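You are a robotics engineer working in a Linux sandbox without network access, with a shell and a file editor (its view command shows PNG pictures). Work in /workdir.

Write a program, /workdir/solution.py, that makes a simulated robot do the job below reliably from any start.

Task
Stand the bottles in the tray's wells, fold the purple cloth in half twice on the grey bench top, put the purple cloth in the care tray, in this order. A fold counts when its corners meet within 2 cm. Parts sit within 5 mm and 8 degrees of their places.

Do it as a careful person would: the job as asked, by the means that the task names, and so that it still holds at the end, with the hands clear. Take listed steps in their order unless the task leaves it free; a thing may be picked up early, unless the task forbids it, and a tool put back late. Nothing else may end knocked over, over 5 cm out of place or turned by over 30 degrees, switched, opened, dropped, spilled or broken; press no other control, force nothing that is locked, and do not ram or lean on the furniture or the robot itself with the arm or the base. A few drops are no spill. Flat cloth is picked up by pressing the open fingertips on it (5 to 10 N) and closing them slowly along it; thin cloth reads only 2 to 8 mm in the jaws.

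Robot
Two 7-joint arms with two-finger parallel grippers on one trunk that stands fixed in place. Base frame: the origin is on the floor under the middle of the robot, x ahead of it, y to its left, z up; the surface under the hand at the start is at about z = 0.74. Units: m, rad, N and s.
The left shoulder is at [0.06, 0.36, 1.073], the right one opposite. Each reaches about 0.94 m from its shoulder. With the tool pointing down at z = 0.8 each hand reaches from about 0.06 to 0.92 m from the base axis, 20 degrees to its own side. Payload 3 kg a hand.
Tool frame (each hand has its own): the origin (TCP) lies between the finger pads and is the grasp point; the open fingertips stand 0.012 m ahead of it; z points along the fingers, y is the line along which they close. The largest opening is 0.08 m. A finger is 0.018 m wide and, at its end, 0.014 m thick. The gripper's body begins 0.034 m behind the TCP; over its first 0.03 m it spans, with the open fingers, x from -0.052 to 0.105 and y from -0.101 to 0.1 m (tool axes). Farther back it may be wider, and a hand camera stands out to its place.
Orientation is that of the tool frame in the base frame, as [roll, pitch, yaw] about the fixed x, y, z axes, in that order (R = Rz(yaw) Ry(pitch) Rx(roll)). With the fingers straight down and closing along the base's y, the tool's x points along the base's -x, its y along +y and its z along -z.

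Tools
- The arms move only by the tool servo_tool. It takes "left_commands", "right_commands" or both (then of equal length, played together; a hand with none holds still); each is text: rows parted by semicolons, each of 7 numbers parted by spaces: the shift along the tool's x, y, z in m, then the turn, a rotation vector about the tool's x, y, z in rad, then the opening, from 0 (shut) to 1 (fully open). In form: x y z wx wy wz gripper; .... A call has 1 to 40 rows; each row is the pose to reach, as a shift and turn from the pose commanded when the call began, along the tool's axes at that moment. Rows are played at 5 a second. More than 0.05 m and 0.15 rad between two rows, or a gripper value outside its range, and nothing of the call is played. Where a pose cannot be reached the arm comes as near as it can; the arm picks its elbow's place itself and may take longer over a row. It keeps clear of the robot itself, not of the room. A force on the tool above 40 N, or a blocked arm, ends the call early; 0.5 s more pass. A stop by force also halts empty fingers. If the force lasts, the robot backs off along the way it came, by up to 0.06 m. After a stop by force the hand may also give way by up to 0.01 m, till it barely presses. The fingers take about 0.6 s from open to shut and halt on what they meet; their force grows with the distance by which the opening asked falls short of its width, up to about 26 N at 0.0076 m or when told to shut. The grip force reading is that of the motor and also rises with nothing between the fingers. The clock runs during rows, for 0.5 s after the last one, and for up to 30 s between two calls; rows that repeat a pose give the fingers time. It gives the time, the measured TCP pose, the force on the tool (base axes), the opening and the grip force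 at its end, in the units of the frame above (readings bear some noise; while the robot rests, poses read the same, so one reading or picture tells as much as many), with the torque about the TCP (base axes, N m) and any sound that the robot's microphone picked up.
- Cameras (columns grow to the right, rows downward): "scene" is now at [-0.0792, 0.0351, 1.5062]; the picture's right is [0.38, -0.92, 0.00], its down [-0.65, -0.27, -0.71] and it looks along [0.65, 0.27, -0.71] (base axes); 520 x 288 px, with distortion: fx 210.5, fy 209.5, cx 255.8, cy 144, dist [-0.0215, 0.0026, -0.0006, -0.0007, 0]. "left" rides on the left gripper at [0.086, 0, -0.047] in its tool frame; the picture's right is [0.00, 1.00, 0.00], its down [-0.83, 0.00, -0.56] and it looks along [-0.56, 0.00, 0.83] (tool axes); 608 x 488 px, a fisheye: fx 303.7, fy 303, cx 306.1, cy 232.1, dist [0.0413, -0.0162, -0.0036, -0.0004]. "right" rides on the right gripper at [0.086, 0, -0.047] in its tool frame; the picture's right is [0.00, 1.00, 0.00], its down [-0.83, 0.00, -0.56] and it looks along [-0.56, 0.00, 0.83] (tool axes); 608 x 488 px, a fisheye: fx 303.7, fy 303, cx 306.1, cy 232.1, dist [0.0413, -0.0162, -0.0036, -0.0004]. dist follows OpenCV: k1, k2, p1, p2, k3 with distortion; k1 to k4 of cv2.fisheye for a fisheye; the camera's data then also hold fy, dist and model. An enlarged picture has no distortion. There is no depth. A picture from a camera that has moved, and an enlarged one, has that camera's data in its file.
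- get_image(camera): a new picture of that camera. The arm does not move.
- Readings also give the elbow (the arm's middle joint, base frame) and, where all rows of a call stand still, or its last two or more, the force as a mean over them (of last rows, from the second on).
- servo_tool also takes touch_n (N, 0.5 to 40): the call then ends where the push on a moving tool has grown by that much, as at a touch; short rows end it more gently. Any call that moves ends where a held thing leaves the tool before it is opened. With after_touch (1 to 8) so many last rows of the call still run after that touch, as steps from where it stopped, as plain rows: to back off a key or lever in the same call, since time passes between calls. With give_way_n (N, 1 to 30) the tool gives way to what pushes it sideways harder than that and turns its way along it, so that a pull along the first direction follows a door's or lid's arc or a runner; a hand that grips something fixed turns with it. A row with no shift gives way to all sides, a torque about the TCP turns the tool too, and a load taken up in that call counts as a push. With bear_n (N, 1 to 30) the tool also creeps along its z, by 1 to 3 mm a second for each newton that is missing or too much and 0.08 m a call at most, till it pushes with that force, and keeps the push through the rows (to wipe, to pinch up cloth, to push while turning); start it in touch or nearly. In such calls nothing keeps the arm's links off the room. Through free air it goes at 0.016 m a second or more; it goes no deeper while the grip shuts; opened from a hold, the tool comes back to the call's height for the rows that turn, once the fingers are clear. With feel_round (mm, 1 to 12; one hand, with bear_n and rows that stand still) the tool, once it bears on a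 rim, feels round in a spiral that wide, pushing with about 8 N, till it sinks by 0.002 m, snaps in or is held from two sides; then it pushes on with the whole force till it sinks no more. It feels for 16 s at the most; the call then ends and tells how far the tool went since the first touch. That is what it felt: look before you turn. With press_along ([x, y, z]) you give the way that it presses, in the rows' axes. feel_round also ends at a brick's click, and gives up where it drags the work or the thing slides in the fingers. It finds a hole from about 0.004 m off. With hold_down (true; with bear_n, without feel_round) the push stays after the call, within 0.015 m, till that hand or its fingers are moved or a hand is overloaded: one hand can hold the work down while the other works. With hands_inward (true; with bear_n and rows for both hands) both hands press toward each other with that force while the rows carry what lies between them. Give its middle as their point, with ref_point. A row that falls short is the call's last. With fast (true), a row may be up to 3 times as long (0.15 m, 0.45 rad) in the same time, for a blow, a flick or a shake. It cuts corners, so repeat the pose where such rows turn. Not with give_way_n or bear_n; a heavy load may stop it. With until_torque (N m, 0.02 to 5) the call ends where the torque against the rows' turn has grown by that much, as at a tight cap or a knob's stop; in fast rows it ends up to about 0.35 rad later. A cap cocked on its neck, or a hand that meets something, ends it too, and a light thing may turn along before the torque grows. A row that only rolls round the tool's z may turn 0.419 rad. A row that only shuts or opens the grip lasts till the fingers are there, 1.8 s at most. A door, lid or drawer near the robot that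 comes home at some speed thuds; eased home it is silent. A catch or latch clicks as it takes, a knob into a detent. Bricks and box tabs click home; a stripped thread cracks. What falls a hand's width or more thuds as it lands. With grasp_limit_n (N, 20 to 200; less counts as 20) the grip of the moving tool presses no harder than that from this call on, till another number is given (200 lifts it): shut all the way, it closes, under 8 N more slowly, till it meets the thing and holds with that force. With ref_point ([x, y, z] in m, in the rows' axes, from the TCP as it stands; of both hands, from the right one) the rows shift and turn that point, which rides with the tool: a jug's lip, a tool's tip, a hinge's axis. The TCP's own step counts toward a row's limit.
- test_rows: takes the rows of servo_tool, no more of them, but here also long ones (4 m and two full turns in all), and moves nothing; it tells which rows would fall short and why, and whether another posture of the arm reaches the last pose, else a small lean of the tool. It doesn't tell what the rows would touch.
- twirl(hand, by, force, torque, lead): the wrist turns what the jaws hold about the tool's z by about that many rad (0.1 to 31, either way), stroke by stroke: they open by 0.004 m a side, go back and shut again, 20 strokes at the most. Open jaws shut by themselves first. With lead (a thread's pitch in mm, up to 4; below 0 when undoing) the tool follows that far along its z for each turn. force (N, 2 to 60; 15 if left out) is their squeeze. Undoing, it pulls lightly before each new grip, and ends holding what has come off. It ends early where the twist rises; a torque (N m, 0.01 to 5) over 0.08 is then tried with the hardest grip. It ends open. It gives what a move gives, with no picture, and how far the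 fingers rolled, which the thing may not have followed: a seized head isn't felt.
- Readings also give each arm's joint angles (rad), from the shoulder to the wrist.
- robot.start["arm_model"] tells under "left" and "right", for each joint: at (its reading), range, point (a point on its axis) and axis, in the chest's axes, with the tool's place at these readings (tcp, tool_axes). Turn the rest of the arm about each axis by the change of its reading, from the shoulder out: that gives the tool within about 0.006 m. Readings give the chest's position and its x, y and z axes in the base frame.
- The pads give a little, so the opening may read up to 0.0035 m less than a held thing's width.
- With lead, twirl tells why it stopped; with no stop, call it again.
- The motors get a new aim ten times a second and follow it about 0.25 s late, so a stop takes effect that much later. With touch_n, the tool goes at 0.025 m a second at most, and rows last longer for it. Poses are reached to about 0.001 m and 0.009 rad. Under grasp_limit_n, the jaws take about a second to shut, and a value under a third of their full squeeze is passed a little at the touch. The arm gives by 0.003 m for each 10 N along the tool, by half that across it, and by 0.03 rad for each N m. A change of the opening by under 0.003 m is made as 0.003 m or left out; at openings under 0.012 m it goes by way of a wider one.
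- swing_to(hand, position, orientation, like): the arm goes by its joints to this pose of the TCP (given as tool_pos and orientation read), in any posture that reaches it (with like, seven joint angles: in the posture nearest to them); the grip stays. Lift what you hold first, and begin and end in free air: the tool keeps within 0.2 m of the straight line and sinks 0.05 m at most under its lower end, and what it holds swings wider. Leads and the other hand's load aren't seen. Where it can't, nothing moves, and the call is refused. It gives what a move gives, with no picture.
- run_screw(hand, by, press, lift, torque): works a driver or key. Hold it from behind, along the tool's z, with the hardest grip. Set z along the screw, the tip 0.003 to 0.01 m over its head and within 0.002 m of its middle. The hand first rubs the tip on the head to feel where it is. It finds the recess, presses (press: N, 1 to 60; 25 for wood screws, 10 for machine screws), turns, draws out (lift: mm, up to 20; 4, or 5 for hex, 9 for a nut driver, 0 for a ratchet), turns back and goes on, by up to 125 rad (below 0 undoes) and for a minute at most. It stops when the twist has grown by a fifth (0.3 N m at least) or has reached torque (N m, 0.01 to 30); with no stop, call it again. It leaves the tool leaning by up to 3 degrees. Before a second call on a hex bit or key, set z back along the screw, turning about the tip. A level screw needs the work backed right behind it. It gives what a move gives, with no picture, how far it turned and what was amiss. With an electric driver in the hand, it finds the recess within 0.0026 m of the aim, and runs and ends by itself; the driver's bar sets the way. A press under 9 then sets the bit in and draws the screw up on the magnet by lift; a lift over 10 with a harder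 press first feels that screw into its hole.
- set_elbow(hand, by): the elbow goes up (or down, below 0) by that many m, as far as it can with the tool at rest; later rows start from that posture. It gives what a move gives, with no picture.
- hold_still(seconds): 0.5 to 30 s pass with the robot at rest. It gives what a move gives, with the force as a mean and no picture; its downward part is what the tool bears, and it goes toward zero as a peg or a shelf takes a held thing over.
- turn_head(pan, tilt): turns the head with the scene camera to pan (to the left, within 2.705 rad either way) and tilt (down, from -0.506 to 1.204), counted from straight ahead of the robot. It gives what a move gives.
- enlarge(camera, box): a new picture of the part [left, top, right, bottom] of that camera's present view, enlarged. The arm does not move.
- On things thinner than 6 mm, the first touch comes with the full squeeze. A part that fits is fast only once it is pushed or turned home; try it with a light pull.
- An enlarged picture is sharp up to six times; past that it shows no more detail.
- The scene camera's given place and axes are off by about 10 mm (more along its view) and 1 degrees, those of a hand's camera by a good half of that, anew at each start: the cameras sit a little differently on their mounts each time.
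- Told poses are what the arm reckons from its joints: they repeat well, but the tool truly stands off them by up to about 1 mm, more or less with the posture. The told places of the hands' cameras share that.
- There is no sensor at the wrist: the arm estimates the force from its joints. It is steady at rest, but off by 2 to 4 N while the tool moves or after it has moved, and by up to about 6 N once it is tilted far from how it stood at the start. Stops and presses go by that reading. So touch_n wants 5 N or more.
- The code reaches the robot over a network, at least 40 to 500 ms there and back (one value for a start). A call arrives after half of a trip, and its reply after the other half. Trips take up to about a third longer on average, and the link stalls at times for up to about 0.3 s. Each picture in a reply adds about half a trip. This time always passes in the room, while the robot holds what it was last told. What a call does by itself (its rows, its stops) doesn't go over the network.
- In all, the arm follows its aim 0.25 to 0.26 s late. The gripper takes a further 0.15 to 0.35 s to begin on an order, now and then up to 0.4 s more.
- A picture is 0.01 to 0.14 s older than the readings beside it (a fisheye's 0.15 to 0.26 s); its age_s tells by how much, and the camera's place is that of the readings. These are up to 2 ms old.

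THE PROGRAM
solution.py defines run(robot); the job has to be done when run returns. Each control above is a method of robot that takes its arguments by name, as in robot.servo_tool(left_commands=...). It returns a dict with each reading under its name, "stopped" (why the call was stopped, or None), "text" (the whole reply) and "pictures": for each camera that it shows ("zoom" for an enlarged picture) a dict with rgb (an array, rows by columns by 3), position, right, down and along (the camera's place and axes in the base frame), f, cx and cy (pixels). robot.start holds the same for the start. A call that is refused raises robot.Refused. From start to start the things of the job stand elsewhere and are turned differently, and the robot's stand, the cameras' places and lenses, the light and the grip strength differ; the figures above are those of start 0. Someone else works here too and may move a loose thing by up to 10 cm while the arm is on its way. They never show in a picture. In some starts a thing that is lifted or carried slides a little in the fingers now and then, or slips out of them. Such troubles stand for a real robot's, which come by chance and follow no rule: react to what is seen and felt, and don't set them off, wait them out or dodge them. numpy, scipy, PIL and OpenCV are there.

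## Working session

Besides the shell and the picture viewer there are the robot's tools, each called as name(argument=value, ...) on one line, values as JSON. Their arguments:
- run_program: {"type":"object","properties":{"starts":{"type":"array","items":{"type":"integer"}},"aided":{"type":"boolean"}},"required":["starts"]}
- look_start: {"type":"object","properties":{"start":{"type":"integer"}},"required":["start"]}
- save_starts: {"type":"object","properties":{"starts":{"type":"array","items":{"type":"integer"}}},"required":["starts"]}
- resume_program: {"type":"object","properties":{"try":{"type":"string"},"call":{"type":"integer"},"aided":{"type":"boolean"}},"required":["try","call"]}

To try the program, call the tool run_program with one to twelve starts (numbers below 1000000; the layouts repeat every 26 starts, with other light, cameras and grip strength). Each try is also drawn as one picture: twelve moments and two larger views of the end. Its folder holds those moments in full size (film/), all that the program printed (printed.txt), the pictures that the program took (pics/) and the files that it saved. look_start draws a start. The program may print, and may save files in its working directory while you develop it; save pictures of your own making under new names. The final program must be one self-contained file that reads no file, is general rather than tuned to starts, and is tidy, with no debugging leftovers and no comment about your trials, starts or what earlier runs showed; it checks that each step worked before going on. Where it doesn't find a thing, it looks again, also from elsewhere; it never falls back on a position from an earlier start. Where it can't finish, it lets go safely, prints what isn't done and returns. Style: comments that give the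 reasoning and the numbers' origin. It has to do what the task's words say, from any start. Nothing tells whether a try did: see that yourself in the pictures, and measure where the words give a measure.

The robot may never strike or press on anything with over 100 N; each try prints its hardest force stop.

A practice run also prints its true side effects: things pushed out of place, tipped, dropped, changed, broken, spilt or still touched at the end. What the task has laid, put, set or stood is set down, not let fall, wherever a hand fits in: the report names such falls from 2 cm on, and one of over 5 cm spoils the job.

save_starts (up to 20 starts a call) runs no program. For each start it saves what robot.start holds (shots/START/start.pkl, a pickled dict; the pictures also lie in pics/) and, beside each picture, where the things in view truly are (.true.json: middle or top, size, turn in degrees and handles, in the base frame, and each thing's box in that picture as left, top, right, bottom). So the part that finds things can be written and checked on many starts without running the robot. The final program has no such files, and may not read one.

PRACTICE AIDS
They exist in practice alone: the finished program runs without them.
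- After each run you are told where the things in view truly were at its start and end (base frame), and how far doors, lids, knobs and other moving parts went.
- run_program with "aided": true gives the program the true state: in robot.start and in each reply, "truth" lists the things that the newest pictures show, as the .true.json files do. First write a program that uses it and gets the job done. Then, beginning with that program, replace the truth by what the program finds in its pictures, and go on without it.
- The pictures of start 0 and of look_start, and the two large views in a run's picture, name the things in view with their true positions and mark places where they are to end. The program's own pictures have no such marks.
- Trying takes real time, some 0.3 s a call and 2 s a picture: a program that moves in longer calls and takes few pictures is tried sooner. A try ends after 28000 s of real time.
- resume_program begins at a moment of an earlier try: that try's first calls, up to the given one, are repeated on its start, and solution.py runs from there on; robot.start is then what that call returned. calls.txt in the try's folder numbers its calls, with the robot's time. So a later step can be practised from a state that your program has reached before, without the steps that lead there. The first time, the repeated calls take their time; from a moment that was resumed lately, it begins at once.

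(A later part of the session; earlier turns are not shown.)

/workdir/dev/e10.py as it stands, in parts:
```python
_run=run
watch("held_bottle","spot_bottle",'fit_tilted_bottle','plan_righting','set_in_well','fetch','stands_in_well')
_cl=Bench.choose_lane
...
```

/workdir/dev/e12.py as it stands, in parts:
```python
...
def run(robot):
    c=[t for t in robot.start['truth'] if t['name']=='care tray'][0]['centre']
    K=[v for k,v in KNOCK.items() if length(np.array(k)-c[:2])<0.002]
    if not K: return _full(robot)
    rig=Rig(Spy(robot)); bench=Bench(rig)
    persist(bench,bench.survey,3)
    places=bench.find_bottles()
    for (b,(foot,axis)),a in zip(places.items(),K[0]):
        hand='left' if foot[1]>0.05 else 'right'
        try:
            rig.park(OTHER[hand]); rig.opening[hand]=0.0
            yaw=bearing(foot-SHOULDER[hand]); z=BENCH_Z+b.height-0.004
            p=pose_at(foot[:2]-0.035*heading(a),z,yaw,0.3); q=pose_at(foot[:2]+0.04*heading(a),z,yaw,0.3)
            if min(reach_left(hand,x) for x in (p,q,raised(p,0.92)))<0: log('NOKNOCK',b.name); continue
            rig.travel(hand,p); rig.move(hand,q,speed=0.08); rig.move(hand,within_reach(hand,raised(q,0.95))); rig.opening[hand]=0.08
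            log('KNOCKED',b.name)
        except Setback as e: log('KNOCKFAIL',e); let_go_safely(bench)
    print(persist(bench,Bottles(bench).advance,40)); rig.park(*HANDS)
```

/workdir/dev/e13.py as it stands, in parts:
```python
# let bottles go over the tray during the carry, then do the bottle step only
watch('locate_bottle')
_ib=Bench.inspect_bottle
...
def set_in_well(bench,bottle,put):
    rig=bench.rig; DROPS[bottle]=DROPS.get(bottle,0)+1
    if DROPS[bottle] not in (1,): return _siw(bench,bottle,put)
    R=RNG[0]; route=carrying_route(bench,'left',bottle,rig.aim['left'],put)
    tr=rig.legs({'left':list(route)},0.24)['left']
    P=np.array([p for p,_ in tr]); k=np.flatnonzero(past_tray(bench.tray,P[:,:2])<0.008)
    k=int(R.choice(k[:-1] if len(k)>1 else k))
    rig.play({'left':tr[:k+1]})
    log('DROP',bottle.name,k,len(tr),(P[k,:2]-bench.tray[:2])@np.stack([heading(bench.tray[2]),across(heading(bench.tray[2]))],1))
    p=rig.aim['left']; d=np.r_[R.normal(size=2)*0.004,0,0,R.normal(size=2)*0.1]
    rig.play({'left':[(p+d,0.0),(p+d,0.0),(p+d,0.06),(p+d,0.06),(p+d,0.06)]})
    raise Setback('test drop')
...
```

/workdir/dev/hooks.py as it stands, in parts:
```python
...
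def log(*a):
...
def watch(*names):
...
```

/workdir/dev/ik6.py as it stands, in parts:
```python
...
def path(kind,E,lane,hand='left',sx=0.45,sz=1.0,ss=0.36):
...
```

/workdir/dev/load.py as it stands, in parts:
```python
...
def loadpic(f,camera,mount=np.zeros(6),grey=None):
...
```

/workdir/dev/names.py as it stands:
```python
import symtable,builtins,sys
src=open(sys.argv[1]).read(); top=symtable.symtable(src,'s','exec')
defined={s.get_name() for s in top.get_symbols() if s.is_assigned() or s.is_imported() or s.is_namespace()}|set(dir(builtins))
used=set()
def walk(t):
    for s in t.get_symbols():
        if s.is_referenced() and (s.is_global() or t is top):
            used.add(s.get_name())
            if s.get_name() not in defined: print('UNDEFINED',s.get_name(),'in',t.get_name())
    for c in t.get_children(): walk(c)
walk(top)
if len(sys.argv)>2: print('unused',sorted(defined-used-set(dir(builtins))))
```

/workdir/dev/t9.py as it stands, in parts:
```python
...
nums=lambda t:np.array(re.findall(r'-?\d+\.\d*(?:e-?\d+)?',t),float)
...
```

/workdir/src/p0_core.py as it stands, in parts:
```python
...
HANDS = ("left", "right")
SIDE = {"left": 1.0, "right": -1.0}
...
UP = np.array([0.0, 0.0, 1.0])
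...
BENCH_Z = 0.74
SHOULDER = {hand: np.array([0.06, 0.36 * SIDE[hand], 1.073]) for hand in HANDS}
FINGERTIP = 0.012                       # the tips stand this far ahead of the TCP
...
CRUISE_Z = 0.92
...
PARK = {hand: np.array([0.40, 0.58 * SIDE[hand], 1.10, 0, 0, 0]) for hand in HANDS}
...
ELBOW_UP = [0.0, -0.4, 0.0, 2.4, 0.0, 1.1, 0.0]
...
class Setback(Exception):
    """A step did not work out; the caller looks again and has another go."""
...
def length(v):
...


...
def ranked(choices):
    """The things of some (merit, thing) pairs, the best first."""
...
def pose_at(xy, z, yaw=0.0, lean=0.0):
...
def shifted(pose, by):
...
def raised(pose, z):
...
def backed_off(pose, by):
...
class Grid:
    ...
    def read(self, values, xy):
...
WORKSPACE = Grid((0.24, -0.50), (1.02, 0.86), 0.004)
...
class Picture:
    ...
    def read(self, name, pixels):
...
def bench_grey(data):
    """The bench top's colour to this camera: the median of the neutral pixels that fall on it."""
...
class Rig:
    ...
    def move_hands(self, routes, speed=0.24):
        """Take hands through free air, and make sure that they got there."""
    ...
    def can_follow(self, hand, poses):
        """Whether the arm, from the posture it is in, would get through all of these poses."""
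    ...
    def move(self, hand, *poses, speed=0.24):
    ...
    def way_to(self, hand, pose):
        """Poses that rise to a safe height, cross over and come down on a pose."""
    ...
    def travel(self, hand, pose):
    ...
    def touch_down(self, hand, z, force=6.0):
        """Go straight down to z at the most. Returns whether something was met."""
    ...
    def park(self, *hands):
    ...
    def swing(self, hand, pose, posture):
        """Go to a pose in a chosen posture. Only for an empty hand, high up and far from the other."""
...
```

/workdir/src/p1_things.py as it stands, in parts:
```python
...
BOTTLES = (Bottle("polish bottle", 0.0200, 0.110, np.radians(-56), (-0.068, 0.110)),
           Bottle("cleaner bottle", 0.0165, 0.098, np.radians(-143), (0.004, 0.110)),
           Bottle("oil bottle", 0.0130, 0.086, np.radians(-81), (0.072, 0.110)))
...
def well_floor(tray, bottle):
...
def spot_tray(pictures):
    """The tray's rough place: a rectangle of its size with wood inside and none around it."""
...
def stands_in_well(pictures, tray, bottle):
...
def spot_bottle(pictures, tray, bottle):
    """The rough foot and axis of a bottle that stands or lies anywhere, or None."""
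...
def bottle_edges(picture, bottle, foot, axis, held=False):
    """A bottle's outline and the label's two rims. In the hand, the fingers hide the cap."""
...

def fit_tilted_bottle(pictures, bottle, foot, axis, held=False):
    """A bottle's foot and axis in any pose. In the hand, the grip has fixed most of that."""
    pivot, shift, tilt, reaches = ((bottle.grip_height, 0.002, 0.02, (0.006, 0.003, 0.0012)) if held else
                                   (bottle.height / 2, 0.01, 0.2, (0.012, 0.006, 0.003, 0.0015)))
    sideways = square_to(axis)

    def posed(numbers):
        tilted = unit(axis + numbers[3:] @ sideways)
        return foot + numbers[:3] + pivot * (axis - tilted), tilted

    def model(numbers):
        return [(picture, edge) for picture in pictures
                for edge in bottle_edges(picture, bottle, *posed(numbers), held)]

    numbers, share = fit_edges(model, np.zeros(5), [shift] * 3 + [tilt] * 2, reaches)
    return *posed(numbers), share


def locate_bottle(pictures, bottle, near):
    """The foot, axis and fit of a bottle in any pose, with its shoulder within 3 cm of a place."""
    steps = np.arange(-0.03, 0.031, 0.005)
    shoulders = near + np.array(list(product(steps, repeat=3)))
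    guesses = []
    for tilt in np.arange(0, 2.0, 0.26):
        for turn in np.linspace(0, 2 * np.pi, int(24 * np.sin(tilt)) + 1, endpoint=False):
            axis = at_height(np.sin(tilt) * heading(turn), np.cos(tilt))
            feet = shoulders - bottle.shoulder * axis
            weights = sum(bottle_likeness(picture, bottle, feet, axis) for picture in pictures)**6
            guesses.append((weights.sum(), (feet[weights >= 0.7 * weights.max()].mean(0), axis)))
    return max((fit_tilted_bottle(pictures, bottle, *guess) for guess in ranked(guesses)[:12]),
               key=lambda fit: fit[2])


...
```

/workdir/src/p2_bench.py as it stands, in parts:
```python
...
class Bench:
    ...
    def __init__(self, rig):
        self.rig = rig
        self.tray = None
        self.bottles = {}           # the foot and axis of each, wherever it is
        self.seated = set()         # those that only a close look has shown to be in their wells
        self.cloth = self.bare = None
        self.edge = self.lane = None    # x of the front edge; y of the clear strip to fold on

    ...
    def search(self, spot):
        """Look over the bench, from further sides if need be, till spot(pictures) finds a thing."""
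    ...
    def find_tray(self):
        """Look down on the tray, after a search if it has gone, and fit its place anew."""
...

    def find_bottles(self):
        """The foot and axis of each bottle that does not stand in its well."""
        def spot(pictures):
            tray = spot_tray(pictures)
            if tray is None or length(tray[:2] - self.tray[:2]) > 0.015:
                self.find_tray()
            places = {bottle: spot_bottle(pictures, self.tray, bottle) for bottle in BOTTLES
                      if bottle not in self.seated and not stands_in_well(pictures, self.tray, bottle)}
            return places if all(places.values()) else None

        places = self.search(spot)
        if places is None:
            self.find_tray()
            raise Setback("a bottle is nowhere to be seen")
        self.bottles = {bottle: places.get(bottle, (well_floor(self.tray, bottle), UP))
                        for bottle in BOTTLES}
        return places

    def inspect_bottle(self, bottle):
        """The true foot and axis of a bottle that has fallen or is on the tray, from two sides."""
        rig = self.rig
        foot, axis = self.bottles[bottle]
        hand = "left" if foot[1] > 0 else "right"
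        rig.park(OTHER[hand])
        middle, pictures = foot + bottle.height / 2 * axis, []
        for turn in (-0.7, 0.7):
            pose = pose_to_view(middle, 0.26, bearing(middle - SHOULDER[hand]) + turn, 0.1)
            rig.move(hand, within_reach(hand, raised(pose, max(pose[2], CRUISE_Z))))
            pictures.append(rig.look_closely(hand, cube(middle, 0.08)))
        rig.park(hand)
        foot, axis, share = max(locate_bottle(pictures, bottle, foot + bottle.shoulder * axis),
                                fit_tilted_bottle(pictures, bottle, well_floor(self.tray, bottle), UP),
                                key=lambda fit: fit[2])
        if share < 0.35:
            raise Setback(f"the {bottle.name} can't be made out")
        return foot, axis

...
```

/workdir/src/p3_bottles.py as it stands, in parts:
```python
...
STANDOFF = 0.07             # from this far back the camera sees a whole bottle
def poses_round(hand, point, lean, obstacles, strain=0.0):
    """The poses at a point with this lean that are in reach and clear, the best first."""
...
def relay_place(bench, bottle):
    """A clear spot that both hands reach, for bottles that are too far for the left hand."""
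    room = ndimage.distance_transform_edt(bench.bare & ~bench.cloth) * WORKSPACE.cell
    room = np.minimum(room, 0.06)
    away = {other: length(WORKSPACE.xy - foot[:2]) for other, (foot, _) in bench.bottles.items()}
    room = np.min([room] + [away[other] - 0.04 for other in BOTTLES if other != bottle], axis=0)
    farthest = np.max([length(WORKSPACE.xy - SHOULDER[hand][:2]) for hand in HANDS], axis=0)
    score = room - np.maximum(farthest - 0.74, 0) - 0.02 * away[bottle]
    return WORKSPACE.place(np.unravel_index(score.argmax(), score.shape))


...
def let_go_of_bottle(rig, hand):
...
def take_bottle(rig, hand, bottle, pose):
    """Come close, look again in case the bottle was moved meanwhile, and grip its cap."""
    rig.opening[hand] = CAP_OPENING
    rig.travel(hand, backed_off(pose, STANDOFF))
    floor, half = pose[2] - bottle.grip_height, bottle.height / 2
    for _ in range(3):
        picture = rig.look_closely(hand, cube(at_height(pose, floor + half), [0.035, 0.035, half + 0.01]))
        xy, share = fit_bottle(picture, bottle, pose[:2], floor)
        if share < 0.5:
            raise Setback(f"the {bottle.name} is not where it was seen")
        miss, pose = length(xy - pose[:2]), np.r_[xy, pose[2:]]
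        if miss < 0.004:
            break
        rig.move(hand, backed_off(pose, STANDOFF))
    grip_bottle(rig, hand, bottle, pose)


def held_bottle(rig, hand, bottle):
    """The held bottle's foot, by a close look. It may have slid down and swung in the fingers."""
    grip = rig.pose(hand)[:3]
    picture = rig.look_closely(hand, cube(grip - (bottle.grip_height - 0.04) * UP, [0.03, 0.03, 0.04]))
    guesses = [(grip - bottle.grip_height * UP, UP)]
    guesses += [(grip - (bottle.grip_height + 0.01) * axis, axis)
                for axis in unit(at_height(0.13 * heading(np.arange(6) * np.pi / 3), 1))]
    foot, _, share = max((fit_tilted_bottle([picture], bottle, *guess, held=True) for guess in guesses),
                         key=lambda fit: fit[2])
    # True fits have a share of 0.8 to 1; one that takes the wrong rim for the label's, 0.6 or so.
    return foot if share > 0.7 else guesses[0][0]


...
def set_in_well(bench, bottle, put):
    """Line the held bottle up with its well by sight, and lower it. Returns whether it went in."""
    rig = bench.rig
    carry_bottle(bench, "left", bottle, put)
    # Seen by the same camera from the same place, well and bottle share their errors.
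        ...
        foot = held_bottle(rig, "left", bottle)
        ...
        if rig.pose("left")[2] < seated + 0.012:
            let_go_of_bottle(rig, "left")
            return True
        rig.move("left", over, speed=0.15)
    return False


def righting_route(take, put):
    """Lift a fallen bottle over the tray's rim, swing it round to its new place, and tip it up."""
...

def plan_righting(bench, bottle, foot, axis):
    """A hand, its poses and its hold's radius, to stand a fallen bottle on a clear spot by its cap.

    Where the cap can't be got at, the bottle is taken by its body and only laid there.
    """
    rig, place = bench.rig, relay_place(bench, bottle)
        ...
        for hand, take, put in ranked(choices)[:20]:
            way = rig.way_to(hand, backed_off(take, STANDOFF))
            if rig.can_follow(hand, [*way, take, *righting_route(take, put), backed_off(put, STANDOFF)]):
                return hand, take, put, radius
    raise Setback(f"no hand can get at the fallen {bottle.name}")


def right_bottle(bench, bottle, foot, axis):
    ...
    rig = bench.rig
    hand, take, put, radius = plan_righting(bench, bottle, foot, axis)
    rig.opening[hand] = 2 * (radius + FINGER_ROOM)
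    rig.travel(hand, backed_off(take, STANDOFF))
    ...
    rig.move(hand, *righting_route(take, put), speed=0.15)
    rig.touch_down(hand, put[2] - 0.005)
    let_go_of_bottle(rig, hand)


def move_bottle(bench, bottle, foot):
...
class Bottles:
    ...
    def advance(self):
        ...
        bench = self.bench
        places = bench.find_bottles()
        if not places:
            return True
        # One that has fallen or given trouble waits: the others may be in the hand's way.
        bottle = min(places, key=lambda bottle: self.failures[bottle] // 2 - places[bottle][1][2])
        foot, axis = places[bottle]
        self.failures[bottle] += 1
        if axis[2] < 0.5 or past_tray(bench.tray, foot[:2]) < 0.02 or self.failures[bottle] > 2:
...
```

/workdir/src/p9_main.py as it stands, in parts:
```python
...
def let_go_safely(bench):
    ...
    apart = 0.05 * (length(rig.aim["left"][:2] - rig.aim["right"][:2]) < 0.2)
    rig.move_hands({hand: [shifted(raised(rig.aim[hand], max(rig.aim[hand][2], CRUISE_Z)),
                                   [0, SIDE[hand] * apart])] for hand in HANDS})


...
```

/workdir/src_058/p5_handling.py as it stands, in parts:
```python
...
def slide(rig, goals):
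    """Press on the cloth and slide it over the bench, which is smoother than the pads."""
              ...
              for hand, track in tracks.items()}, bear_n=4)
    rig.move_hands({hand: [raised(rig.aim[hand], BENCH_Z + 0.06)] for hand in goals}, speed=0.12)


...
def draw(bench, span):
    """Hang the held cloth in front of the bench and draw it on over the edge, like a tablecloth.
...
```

```bash
cd /workdir && grep -h "^fit_bottle" runs/0[45]*/log.txt | sed 's/.*, \([0-9.]*\))$/\1/' | awk '{printf "%.1f\n", $1}' | sort | uniq -c | tr '\n' ' '; cat > dev/t14.py <<'E'
exec(open('/workdir/dev/t9.py').read().split("if __name__")[0])
def insp_cases(run):
    L=open(run+'/log.txt').read().splitlines(); zs=sorted(glob.glob(run+'/pics/*_zoom.png'),key=lambda f:int(os.path.basename(f).split('_')[0])); k=-1; out=[]
    m=[l for l in L if l.startswith('fit_mounts')][-1]
    mount={h:nums(m.split(h+':')[1])[:6] for h in HANDS}
    grey={h:bench_grey(loadpic(sorted(glob.glob(run+f'/pics/*_{h}.png'))[1],h).data) for h in HANDS}
    for i,l in enumerate(L):
        if 'enlarge' in l and l.startswith('  #'): k+=1; h=l.split()[-1]
        if l.startswith('locate_bottle'):
            b=[b for b in BOTTLES if b.name[:3] in l[:20]][0]; n=nums(l)
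            t=[x for x in L[i:i+4] if x.startswith('TRUE')][0]
            out.append(([loadpic(zs[j],h,mount[h],grey[h]) for j in (k-1,k)],b,n[:3],n[3:6],n[6:9],n[9],eval(t[5:])))
    return out
if __name__=='__main__':
    ims=[]
    for d in sorted(glob.glob('/workdir/runs/059*')):
        last=None
        for P,b,near,f,a,s,t in insp_cases(d):
            if t['centre']==last: continue
            last=t['centre']; err=1000*(f+b.height/2*a-t['centre'])
            print(d[-7:],b.name[:3],'share %.2f'%s,'tilt',t['tilt'],'fit tilt %.0f'%np.degrees(np.arccos(min(a[2],1))),'err',err.round(),'z',t['centre'][2])
            if s<0.5:
              for p in P:
                im=np.clip(p.data['rgb'][...,::-1]*(200/p.grey.mean()),0,255).astype(np.uint8)
                ims.append(cv2.resize(draw(p,bottle_edges(p,b,f,a),im),(380,380)))
    ims=ims[:8]
    while len(ims)%4: ims.append(0*ims[0])
    cv2.imwrite('/workdir/tmp/m.png',np.vstack([np.hstack(ims[i:i+4]) for i in range(0,len(ims),4)]))
E
python3 dev/t14.py
```

```text
      3 0.1       4 0.4       3 0.5      15 0.6      18 0.7     131 0.8       4 0.9 start27 pol share 0.77 tilt 90 fit tilt 89 err [ 0.  0. -1.] z 0.76
start27 oil share 0.77 tilt 90 fit tilt 89 err [-1.  1. -1.] z 0.753
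start27 cle share 0.73 tilt 90 fit tilt 91 err [-1.  0.  1.] z 0.786
start27 cle share 0.81 tilt 90 fit tilt 91 err [-1.  1.  1.] z 0.756
start27 cle share 0.85 tilt 90 fit tilt 91 err [-0. -0.  1.] z 0.756
start27 cle share 0.72 tilt 90 fit tilt 92 err [-0.  1.  3.] z 0.756
start27 pol share 0.85 tilt 90 fit tilt 91 err [-2.  1.  2.] z 0.76
start27 pol share 0.84 tilt 90 fit tilt 91 err [-1.  1. -0.] z 0.76
start28 cle share 0.49 tilt 0 fit tilt 0 err [-0. -1.  0.] z 0.794
start28 pol share 0.34 tilt 90 fit tilt 90 err [-8.  6.  1.] z 0.76
start29 oil share 0.61 tilt 0 fit tilt 0 err [-4. -3. -1.] z 0.788
start30 cle share 0.68 tilt 0 fit tilt 0 err [-3.  2. -2.] z 0.819
start30 pol share 0.61 tilt 90 fit tilt 91 err [-3.  2. -1.] z 0.765
start32 cle share 0.59 tilt 0 fit tilt 0 err [ 1.  1. -1.] z 0.819
start32 oil share 0.59 tilt 0 fit tilt 0 err [1. 2. 0.] z 0.813
start34 cle share 0.47 tilt 90 fit tilt 90 err [1. 0. 1.] z 0.762
start34 oil share 0.89 tilt 90 fit tilt 91 err [-0.  1.  1.] z 0.758
start37 pol share 0.66 tilt 0 fit tilt 0 err [-1.  1.  1.] z 0.825
start37 cle share 0.69 tilt 0 fit tilt 0 err [-1.  1.  1.] z 0.819
start37 oil share 0.69 tilt 0 fit tilt 0 err [-1.  0.  1.] z 0.813
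start47 cle share 0.66 tilt 0 fit tilt 0 err [-0.  2. -1.] z 0.819
start47 pol share 0.58 tilt 0 fit tilt 0 err [ 0.  1. -2.] z 0.825
start47 oil share 0.56 tilt 0 fit tilt 3 err [-0.  2. -0.] z 0.813
```

View /workdir/tmp/m.png

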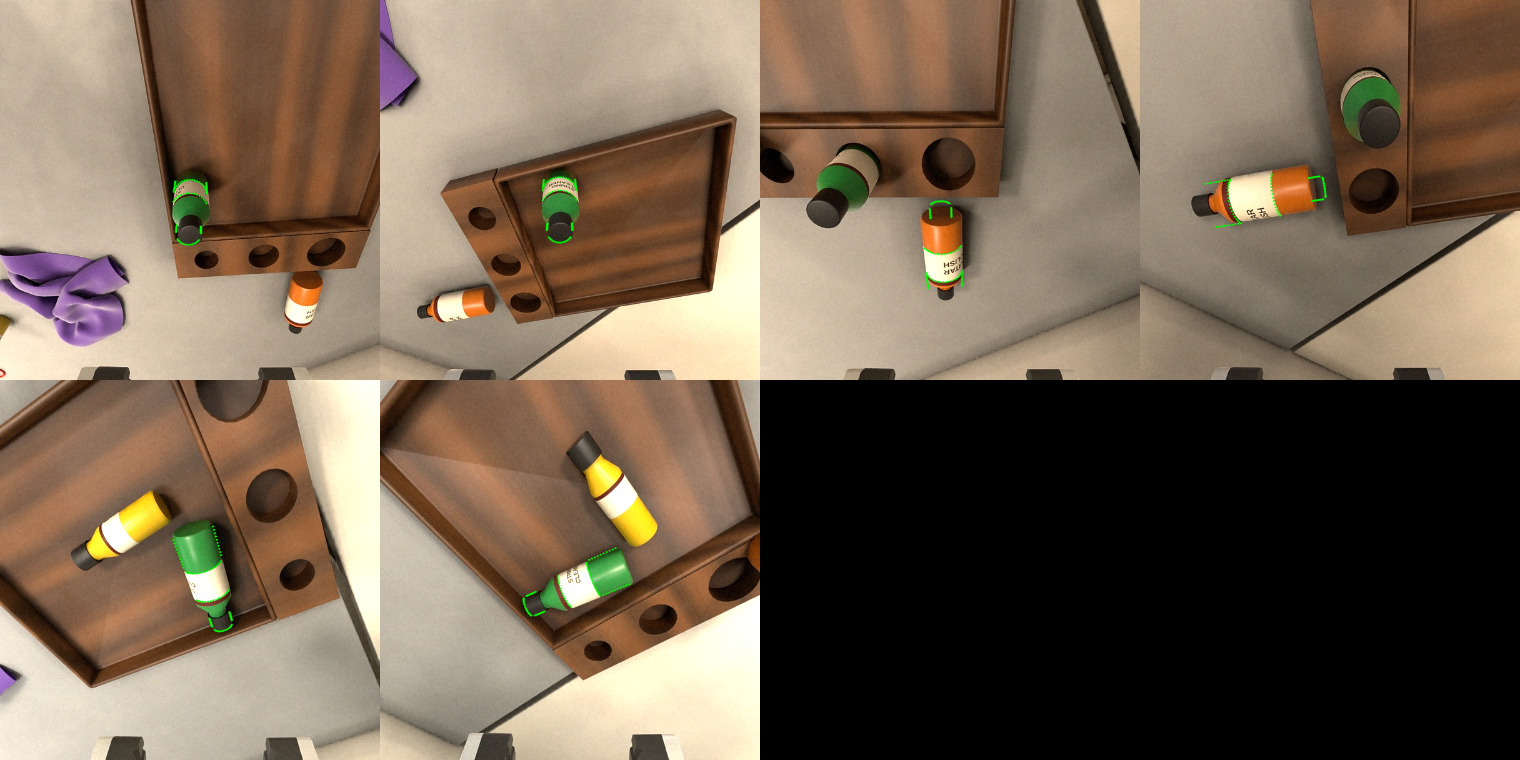

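```bash
cd /workdir && cat > dev/ed.py <<'E'
def sub(path,old,new):
    path='/workdir/src/'+path if '/' not in path else path
    s=open(path).read(); assert s.count(old)==1,(path,old[:60],s.count(old)); open(path,'w').write(s.replace(old,new))
E
python3 - <<'E'
exec(open('/workdir/dev/ed.py').read())
P='p1_things.py'
sub(P,'''    return max((fit_tilted_bottle(pictures, bottle, *guess) for guess in ranked(guesses)[:12]),
               key=lambda fit: fit[2])
''','''    foot, axis, _ = best_fit(pictures, bottle, ranked(guesses)[:12])
    # The label looks much the same end for end, and dark wood may pass for a cap.
    other_end = foot + (bottle.LABEL_FROM + bottle.label_to) * axis
    return best_fit(pictures, bottle, [(foot, axis), (other_end, -axis)])
''')
sub(P,'''def locate_bottle(''','''def best_fit(pictures, bottle, guesses, held=False):
    return max((fit_tilted_bottle(pictures, bottle, *guess, held) for guess in guesses),
               key=lambda fit: fit[2])


def locate_bottle(''')
sub(P,'''def fit_tilted_bottle(pictures, bottle, foot, axis, held=False):''','''def fit_tilted_bottle(pictures, bottle, foot, axis, held):''')

P='p2_bench.py'
sub(P,'''        self.seated = set()         # those that only a close look has shown to be in their wells
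''','''        self.seated = set()         # those that were felt, or seen from close by, in their wells
''')
s=open('src/'+P).read(); a=s.index('    def find_bottles('); b=s.index('    def inspect_bottle(')
open('src/'+P,'w').write(s[:a]+'''    def find_bottles(self):
        """Look where each bottle is.

        From afar, one in its well and one on the tray's top beside it can look the same. So
        this is no proof that one is seated, but it does tell if one has been taken away.
        """
        def place_of(pictures, bottle):
            in_well = well_floor(self.tray, bottle), UP
            looks_seated = stands_in_well(pictures, self.tray, bottle)
            if looks_seated and bottle in self.seated:
                return in_well
            place = spot_bottle(pictures, self.tray, bottle)
            if place is None:
                return in_well if looks_seated else None
            if length((place[0] - in_well[0])[:2]) > 0.04:
                self.seated.discard(bottle)
            return in_well if bottle in self.seated else place

        def spot(pictures):
            tray = spot_tray(pictures)
            if tray is None or length(tray[:2] - self.tray[:2]) > 0.015:
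                self.find_tray()
            places = {bottle: place_of(pictures, bottle) for bottle in BOTTLES}
            return places if all(places.values()) else None

        places = self.search(spot)
        if places is None:
            self.find_tray()
            raise Setback("a bottle is nowhere to be seen")
        self.bottles = places

'''+s[b:])
sub(P,'''        rig.park(hand)
        foot, axis, share = max(locate_bottle(pictures, bottle, foot + bottle.shoulder * axis),
                                fit_tilted_bottle(pictures, bottle, well_floor(self.tray, bottle), UP),
                                key=lambda fit: fit[2])
''','''        foot, axis, _ = locate_bottle(pictures, bottle, foot + bottle.shoulder * axis)
        foot, axis, share = best_fit(pictures, bottle, [(foot, axis), (well_floor(self.tray, bottle), UP)])
''')

P='p3_bottles.py'
sub(P,'''    foot, _, share = max((fit_tilted_bottle([picture], bottle, *guess, held=True) for guess in guesses),
                         key=lambda fit: fit[2])
''','''    foot, _, share = best_fit([picture], bottle, guesses, held=True)
''')
sub(P,'''        if share < 0.5:
''','''        if share < 0.35:
''')
sub(P,'''    """A clear spot that both hands reach, for bottles that are too far for the left hand."""
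''','''    """A clear spot for a bottle, which both hands reach without folding their arms tight."""
''')
sub(P,'''    farthest = np.max([length(WORKSPACE.xy - SHOULDER[hand][:2]) for hand in HANDS], axis=0)
    score = room - np.maximum(farthest - 0.74, 0) - 0.02 * away[bottle]
''','''    near, far = np.sort([length(WORKSPACE.xy - SHOULDER[hand][:2]) for hand in HANDS], axis=0)
    score = room - np.maximum(far - 0.74, 0) - 0.5 * np.maximum(0.55 - near, 0) - 0.02 * away[bottle]
''')
sub(P,'''            let_go_of_bottle(rig, "left")
            return True
''','''            let_go_of_bottle(rig, "left")
            bench.seated.add(bottle)
            return True
''')
sub(P,'''    Where the cap can't be got at, the bottle is taken by its body and only laid there.
''','''    Where the cap can't be got at, the bottle is taken by its body and only laid there. Gives
    None if there is no room for that either.
''')
sub(P,'''            way = rig.way_to(hand, backed_off(take, STANDOFF))
            if rig.can_follow(hand, [*way, take, *righting_route(take, put), backed_off(put, STANDOFF)]):
                return hand, take, put, radius
    raise Setback(f"no hand can get at the fallen {bottle.name}")
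''','''            if rig.can_follow(hand, [*rig.way_to(hand, backed_off(take, STANDOFF)), take,
                                     *righting_route(take, put), *way_out(put)]):
                return hand, take, put, radius
    return None


def roll_clear(bench, bottle, foot, axis):
    """Roll a fallen bottle under the shut fingertips, away from what hems it in."""
    rig, obstacles = bench.rig, bench.obstacles(but=bottle)
    crest = foot + bottle.LABEL_FROM * axis + (bottle.radius + FINGERTIP) * UP
    way = max(np.outer([1, -1], np.cross(UP, axis)),
              key=lambda way: length(crest + 0.03 * way - obstacles).min())
    for hand in HANDS:
        for pose in poses_round(hand, crest - 0.005 * way + 0.005 * UP, 0.0, obstacles, 0.008)[:1]:
            rig.opening[hand] = 0.0
            rig.travel(hand, pose)
            slide(rig, {hand: shifted(pose, 0.035 * way)})
            return
    raise Setback(f"no hand can get at the fallen {bottle.name}")
''')
sub(P,'''def plan_righting(''','''def way_out(put):
    """Back off a bottle that was stood up sideways, rise, and point the fingers down again."""
    back = backed_off(put, STANDOFF)
    return [back, raised(back, CRUISE_Z), pose_at(put, 1.0, put[3])]


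def plan_righting(''')
sub(P,'''    hand, take, put, radius = plan_righting(bench, bottle, foot, axis)
''','''    rig.park(*HANDS)
    plan = plan_righting(bench, bottle, foot, axis)
    if plan is None:
        roll_clear(bench, bottle, foot, axis)
        return
    hand, take, put, radius = plan
''')
sub(P,'''    rig.touch_down(hand, put[2] - 0.005)
    let_go_of_bottle(rig, hand)
''','''    rig.touch_down(hand, put[2] - 0.005)
    let_go_of_bottle(rig, hand)
    rig.move(hand, *way_out(put)[1:])
''')
sub(P,'''        places = bench.find_bottles()
        if not places:
            return True
        # One that has fallen or given trouble waits: the others may be in the hand's way.
        bottle = min(places, key=lambda bottle: self.failures[bottle] // 2 - places[bottle][1][2])
        foot, axis = places[bottle]
''','''        bench.find_bottles()
        left_over = [bottle for bottle in BOTTLES if bottle not in bench.seated]
        if not left_over:
            return True
        # One that has fallen or given trouble waits: the others may be in the hand's way.
        bottle = min(left_over, key=lambda bottle: self.failures[bottle] // 2 - bench.bottles[bottle][1][2])
        foot, axis = bench.bottles[bottle]
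''')

sub('p5_handling.py','''    rig.move_hands({hand: [raised(rig.aim[hand], BENCH_Z + 0.06)] for hand in goals}, speed=0.12)
''','''    rig.move_hands({hand: [shifted(rig.aim[hand], 0.047 * UP)] for hand in goals}, speed=0.12)
''')

P='p9_main.py'
sub(P,'''    rig.move_hands({hand: [shifted(raised(rig.aim[hand], max(rig.aim[hand][2], CRUISE_Z)),
                                   [0, SIDE[hand] * apart])] for hand in HANDS})
''','''    for hand in HANDS:
        with suppress(Setback):
            rig.move(hand, shifted(raised(rig.aim[hand], max(rig.aim[hand][2], 1.0)), [0, SIDE[hand] * apart]))
    # An arm may have wound itself into a posture with no way on, so both start afresh.
    for hand in HANDS:
        with suppress(rig.robot.Refused):
            rig.swing(hand, PARK[hand], ELBOW_UP)
''')
sub('/workdir/dev/e13.py','''d=np.r_[R.normal(size=2)*0.004,0,0,R.normal(size=2)*0.1]''','''d=np.r_[R.normal(size=2)*0.004,0,0,np.clip(R.normal(size=2)*0.1,-0.1,0.1)]''')
sub('/workdir/dev/e13.py',"watch('locate_bottle')","watch('locate_bottle','roll_clear')")
sub('/workdir/dev/e12.py',"places=bench.find_bottles()","bench.find_bottles(); places=bench.bottles")
sub('/workdir/dev/e10.py',"'fit_tilted_bottle',","'best_fit',")
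E
python3 - <<'E'
exec(open('/workdir/dev/t14.py').read().split("if __name__=='__main__':\n    ims=[]\n    for d")[0])
for P,b,near,f,a,s,t in insp_cases('/workdir/runs/059_start28')[:4]:
    f,a,s=locate_bottle(P,b,near); print(b.name,s,a,1000*(f+b.height/2*a-t['centre']))
E
dev/mk.sh h2.py e10.py e13.py
```

```text
cleaner bottle 0.44886363636363635 [-0.019  -0.0007  0.9998] [ 0.1221 -0.4365  0.4307]
polish bottle 0.6079545454545454 [ 0.7946 -0.6072 -0.003 ] [ 0.9534 -0.3661 -1.8342]
polish bottle 0.8863636363636364 [ 0.7948 -0.6068 -0.0129] [-0.2548 -0.5548  0.3792]
polish bottle 0.7443181818181818 [ 0.7965 -0.6043 -0.023 ] [-1.0902  0.4328  1.6988]
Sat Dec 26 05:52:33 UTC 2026
```

```bash
cd /workdir && wc -l src/*.py && cat dev/mk.sh && cat dev/e13.py && cat src/p9_main.py
```

```text
  468 src/p0_core.py
  341 src/p1_things.py
  233 src/p2_bench.py
  301 src/p3_bottles.py
  122 src/p4_outline.py
  213 src/p5_handling.py
  319 src/p6_folding.py
   59 src/p9_main.py
 2056 total
#!/bin/bash
cd /workdir; cat src/p[0-9]*.py dev/hooks.py "${@/#/dev/}" > solution.py; python3 dev/names.py solution.py; date
# let bottles go over the tray during the carry, then do the bottle step only
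watch('locate_bottle','roll_clear')
_ib=Bench.inspect_bottle
def ib(self,bottle):
    try: r=_ib(self,bottle)
    finally:
        t=TRUTH.get(bottle.name); log('TRUE',{k:v for k,v in t.items() if k!='box'})
    log('INSPECT',bottle.name,r[0],r[1],'middle',r[0]+bottle.height/2*r[1],'in tray',past_compartment(self.tray,r[0][:2])); return r
Bench.inspect_bottle=ib
_siw=set_in_well; DROPS={}; RNG=[None]
def set_in_well(bench,bottle,put):
    rig=bench.rig; DROPS[bottle]=DROPS.get(bottle,0)+1
    if DROPS[bottle] not in (1,): return _siw(bench,bottle,put)
    R=RNG[0]; route=carrying_route(bench,'left',bottle,rig.aim['left'],put)
    tr=rig.legs({'left':list(route)},0.24)['left']
    P=np.array([p for p,_ in tr]); k=np.flatnonzero(past_tray(bench.tray,P[:,:2])<0.008)
    k=int(R.choice(k[:-1] if len(k)>1 else k))
    rig.play({'left':tr[:k+1]})
    log('DROP',bottle.name,k,len(tr),(P[k,:2]-bench.tray[:2])@np.stack([heading(bench.tray[2]),across(heading(bench.tray[2]))],1))
    p=rig.aim['left']; d=np.r_[R.normal(size=2)*0.004,0,0,np.clip(R.normal(size=2)*0.1,-0.1,0.1)]
    rig.play({'left':[(p+d,0.0),(p+d,0.0),(p+d,0.06),(p+d,0.06),(p+d,0.06)]})
    raise Setback('test drop')
def run(robot):
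    c=[t for t in robot.start['truth'] if t['name']=='care tray'][0]['centre']; RNG[0]=np.random.default_rng(int(c[0]*1e4+c[1]*1e5))
    rig=Rig(Spy(robot)); bench=Bench(rig)
    persist(bench,bench.survey,3)
    print(persist(bench,Bottles(bench).advance,25)); rig.park(*HANDS)


# ------------------------------------------------------------------------------ the job

def let_go_safely(bench):
    """After a setback: set down what a hand still holds, and lift both hands clear."""
    rig = bench.rig
    shut = [hand for hand in HANDS if rig.opening[hand] == 0]
    for hand in shut:
        if rig.width(hand) > 0.015:     # no wad of this cloth is so thick
            rig.touch_down(hand, LOW_Z)
            let_go_of_bottle(rig, hand)
    if any(holds_cloth(rig, hand) and rig.opening[hand] == 0 for hand in shut):
        # It may hang in front of the bench, so it is drawn back on before it is let go.
        middle = np.mean([rig.aim[hand][:2] for hand in shut], axis=0)
        back = np.array([bench.edge + 0.26, bench.lane]) - middle
        rig.move_hands({hand: [raised(shifted(rig.aim[hand], 0.6 * back), max(rig.aim[hand][2], 0.82)),
                               np.r_[rig.aim[hand][:2] + back, LOW_Z + 0.02, rig.aim[hand][3:5], 0]]
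                        for hand in shut}, speed=0.16)
    rig.grip({hand: CAP_OPENING for hand in HANDS})
    # Hands that are close together also part, or the arms might block each other.
    apart = 0.05 * (length(rig.aim["left"][:2] - rig.aim["right"][:2]) < 0.2)
    for hand in HANDS:
        with suppress(Setback):
            rig.move(hand, shifted(raised(rig.aim[hand], max(rig.aim[hand][2], 1.0)), [0, SIDE[hand] * apart]))
    # An arm may have wound itself into a posture with no way on, so both start afresh.
    for hand in HANDS:
        with suppress(rig.robot.Refused):
            rig.swing(hand, PARK[hand], ELBOW_UP)


def persist(bench, move, goes):
    """Repeat a move till it reports its step done, or fails time after time. Returns whether done."""
    failures = 0
    for _ in range(goes):
        try:
            if move():
                return True
            failures = 0
        except (Setback, bench.rig.robot.Refused) as setback:
            print("Setback:", setback)
            with suppress(Setback, bench.rig.robot.Refused):
                let_go_safely(bench)
            failures += 1
            if failures == 8:
                break
    return False


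def run(robot):
    bench = Bench(Rig(robot))
    steps = [("finding the tray and the bench's edge", bench.survey, 3),
             ("standing the bottles in the wells", Bottles(bench).advance, 40),
             ("folding the cloth twice and putting it in the tray", Cloth(bench).advance, 60)]
    while steps and persist(bench, *steps[0][1:]):
        steps.pop(0)
    with suppress(Setback, robot.Refused):
        bench.rig.park(*HANDS)
    print("Not done: " + "; ".join(name for name, _, _ in steps) if steps else "Done.")
```

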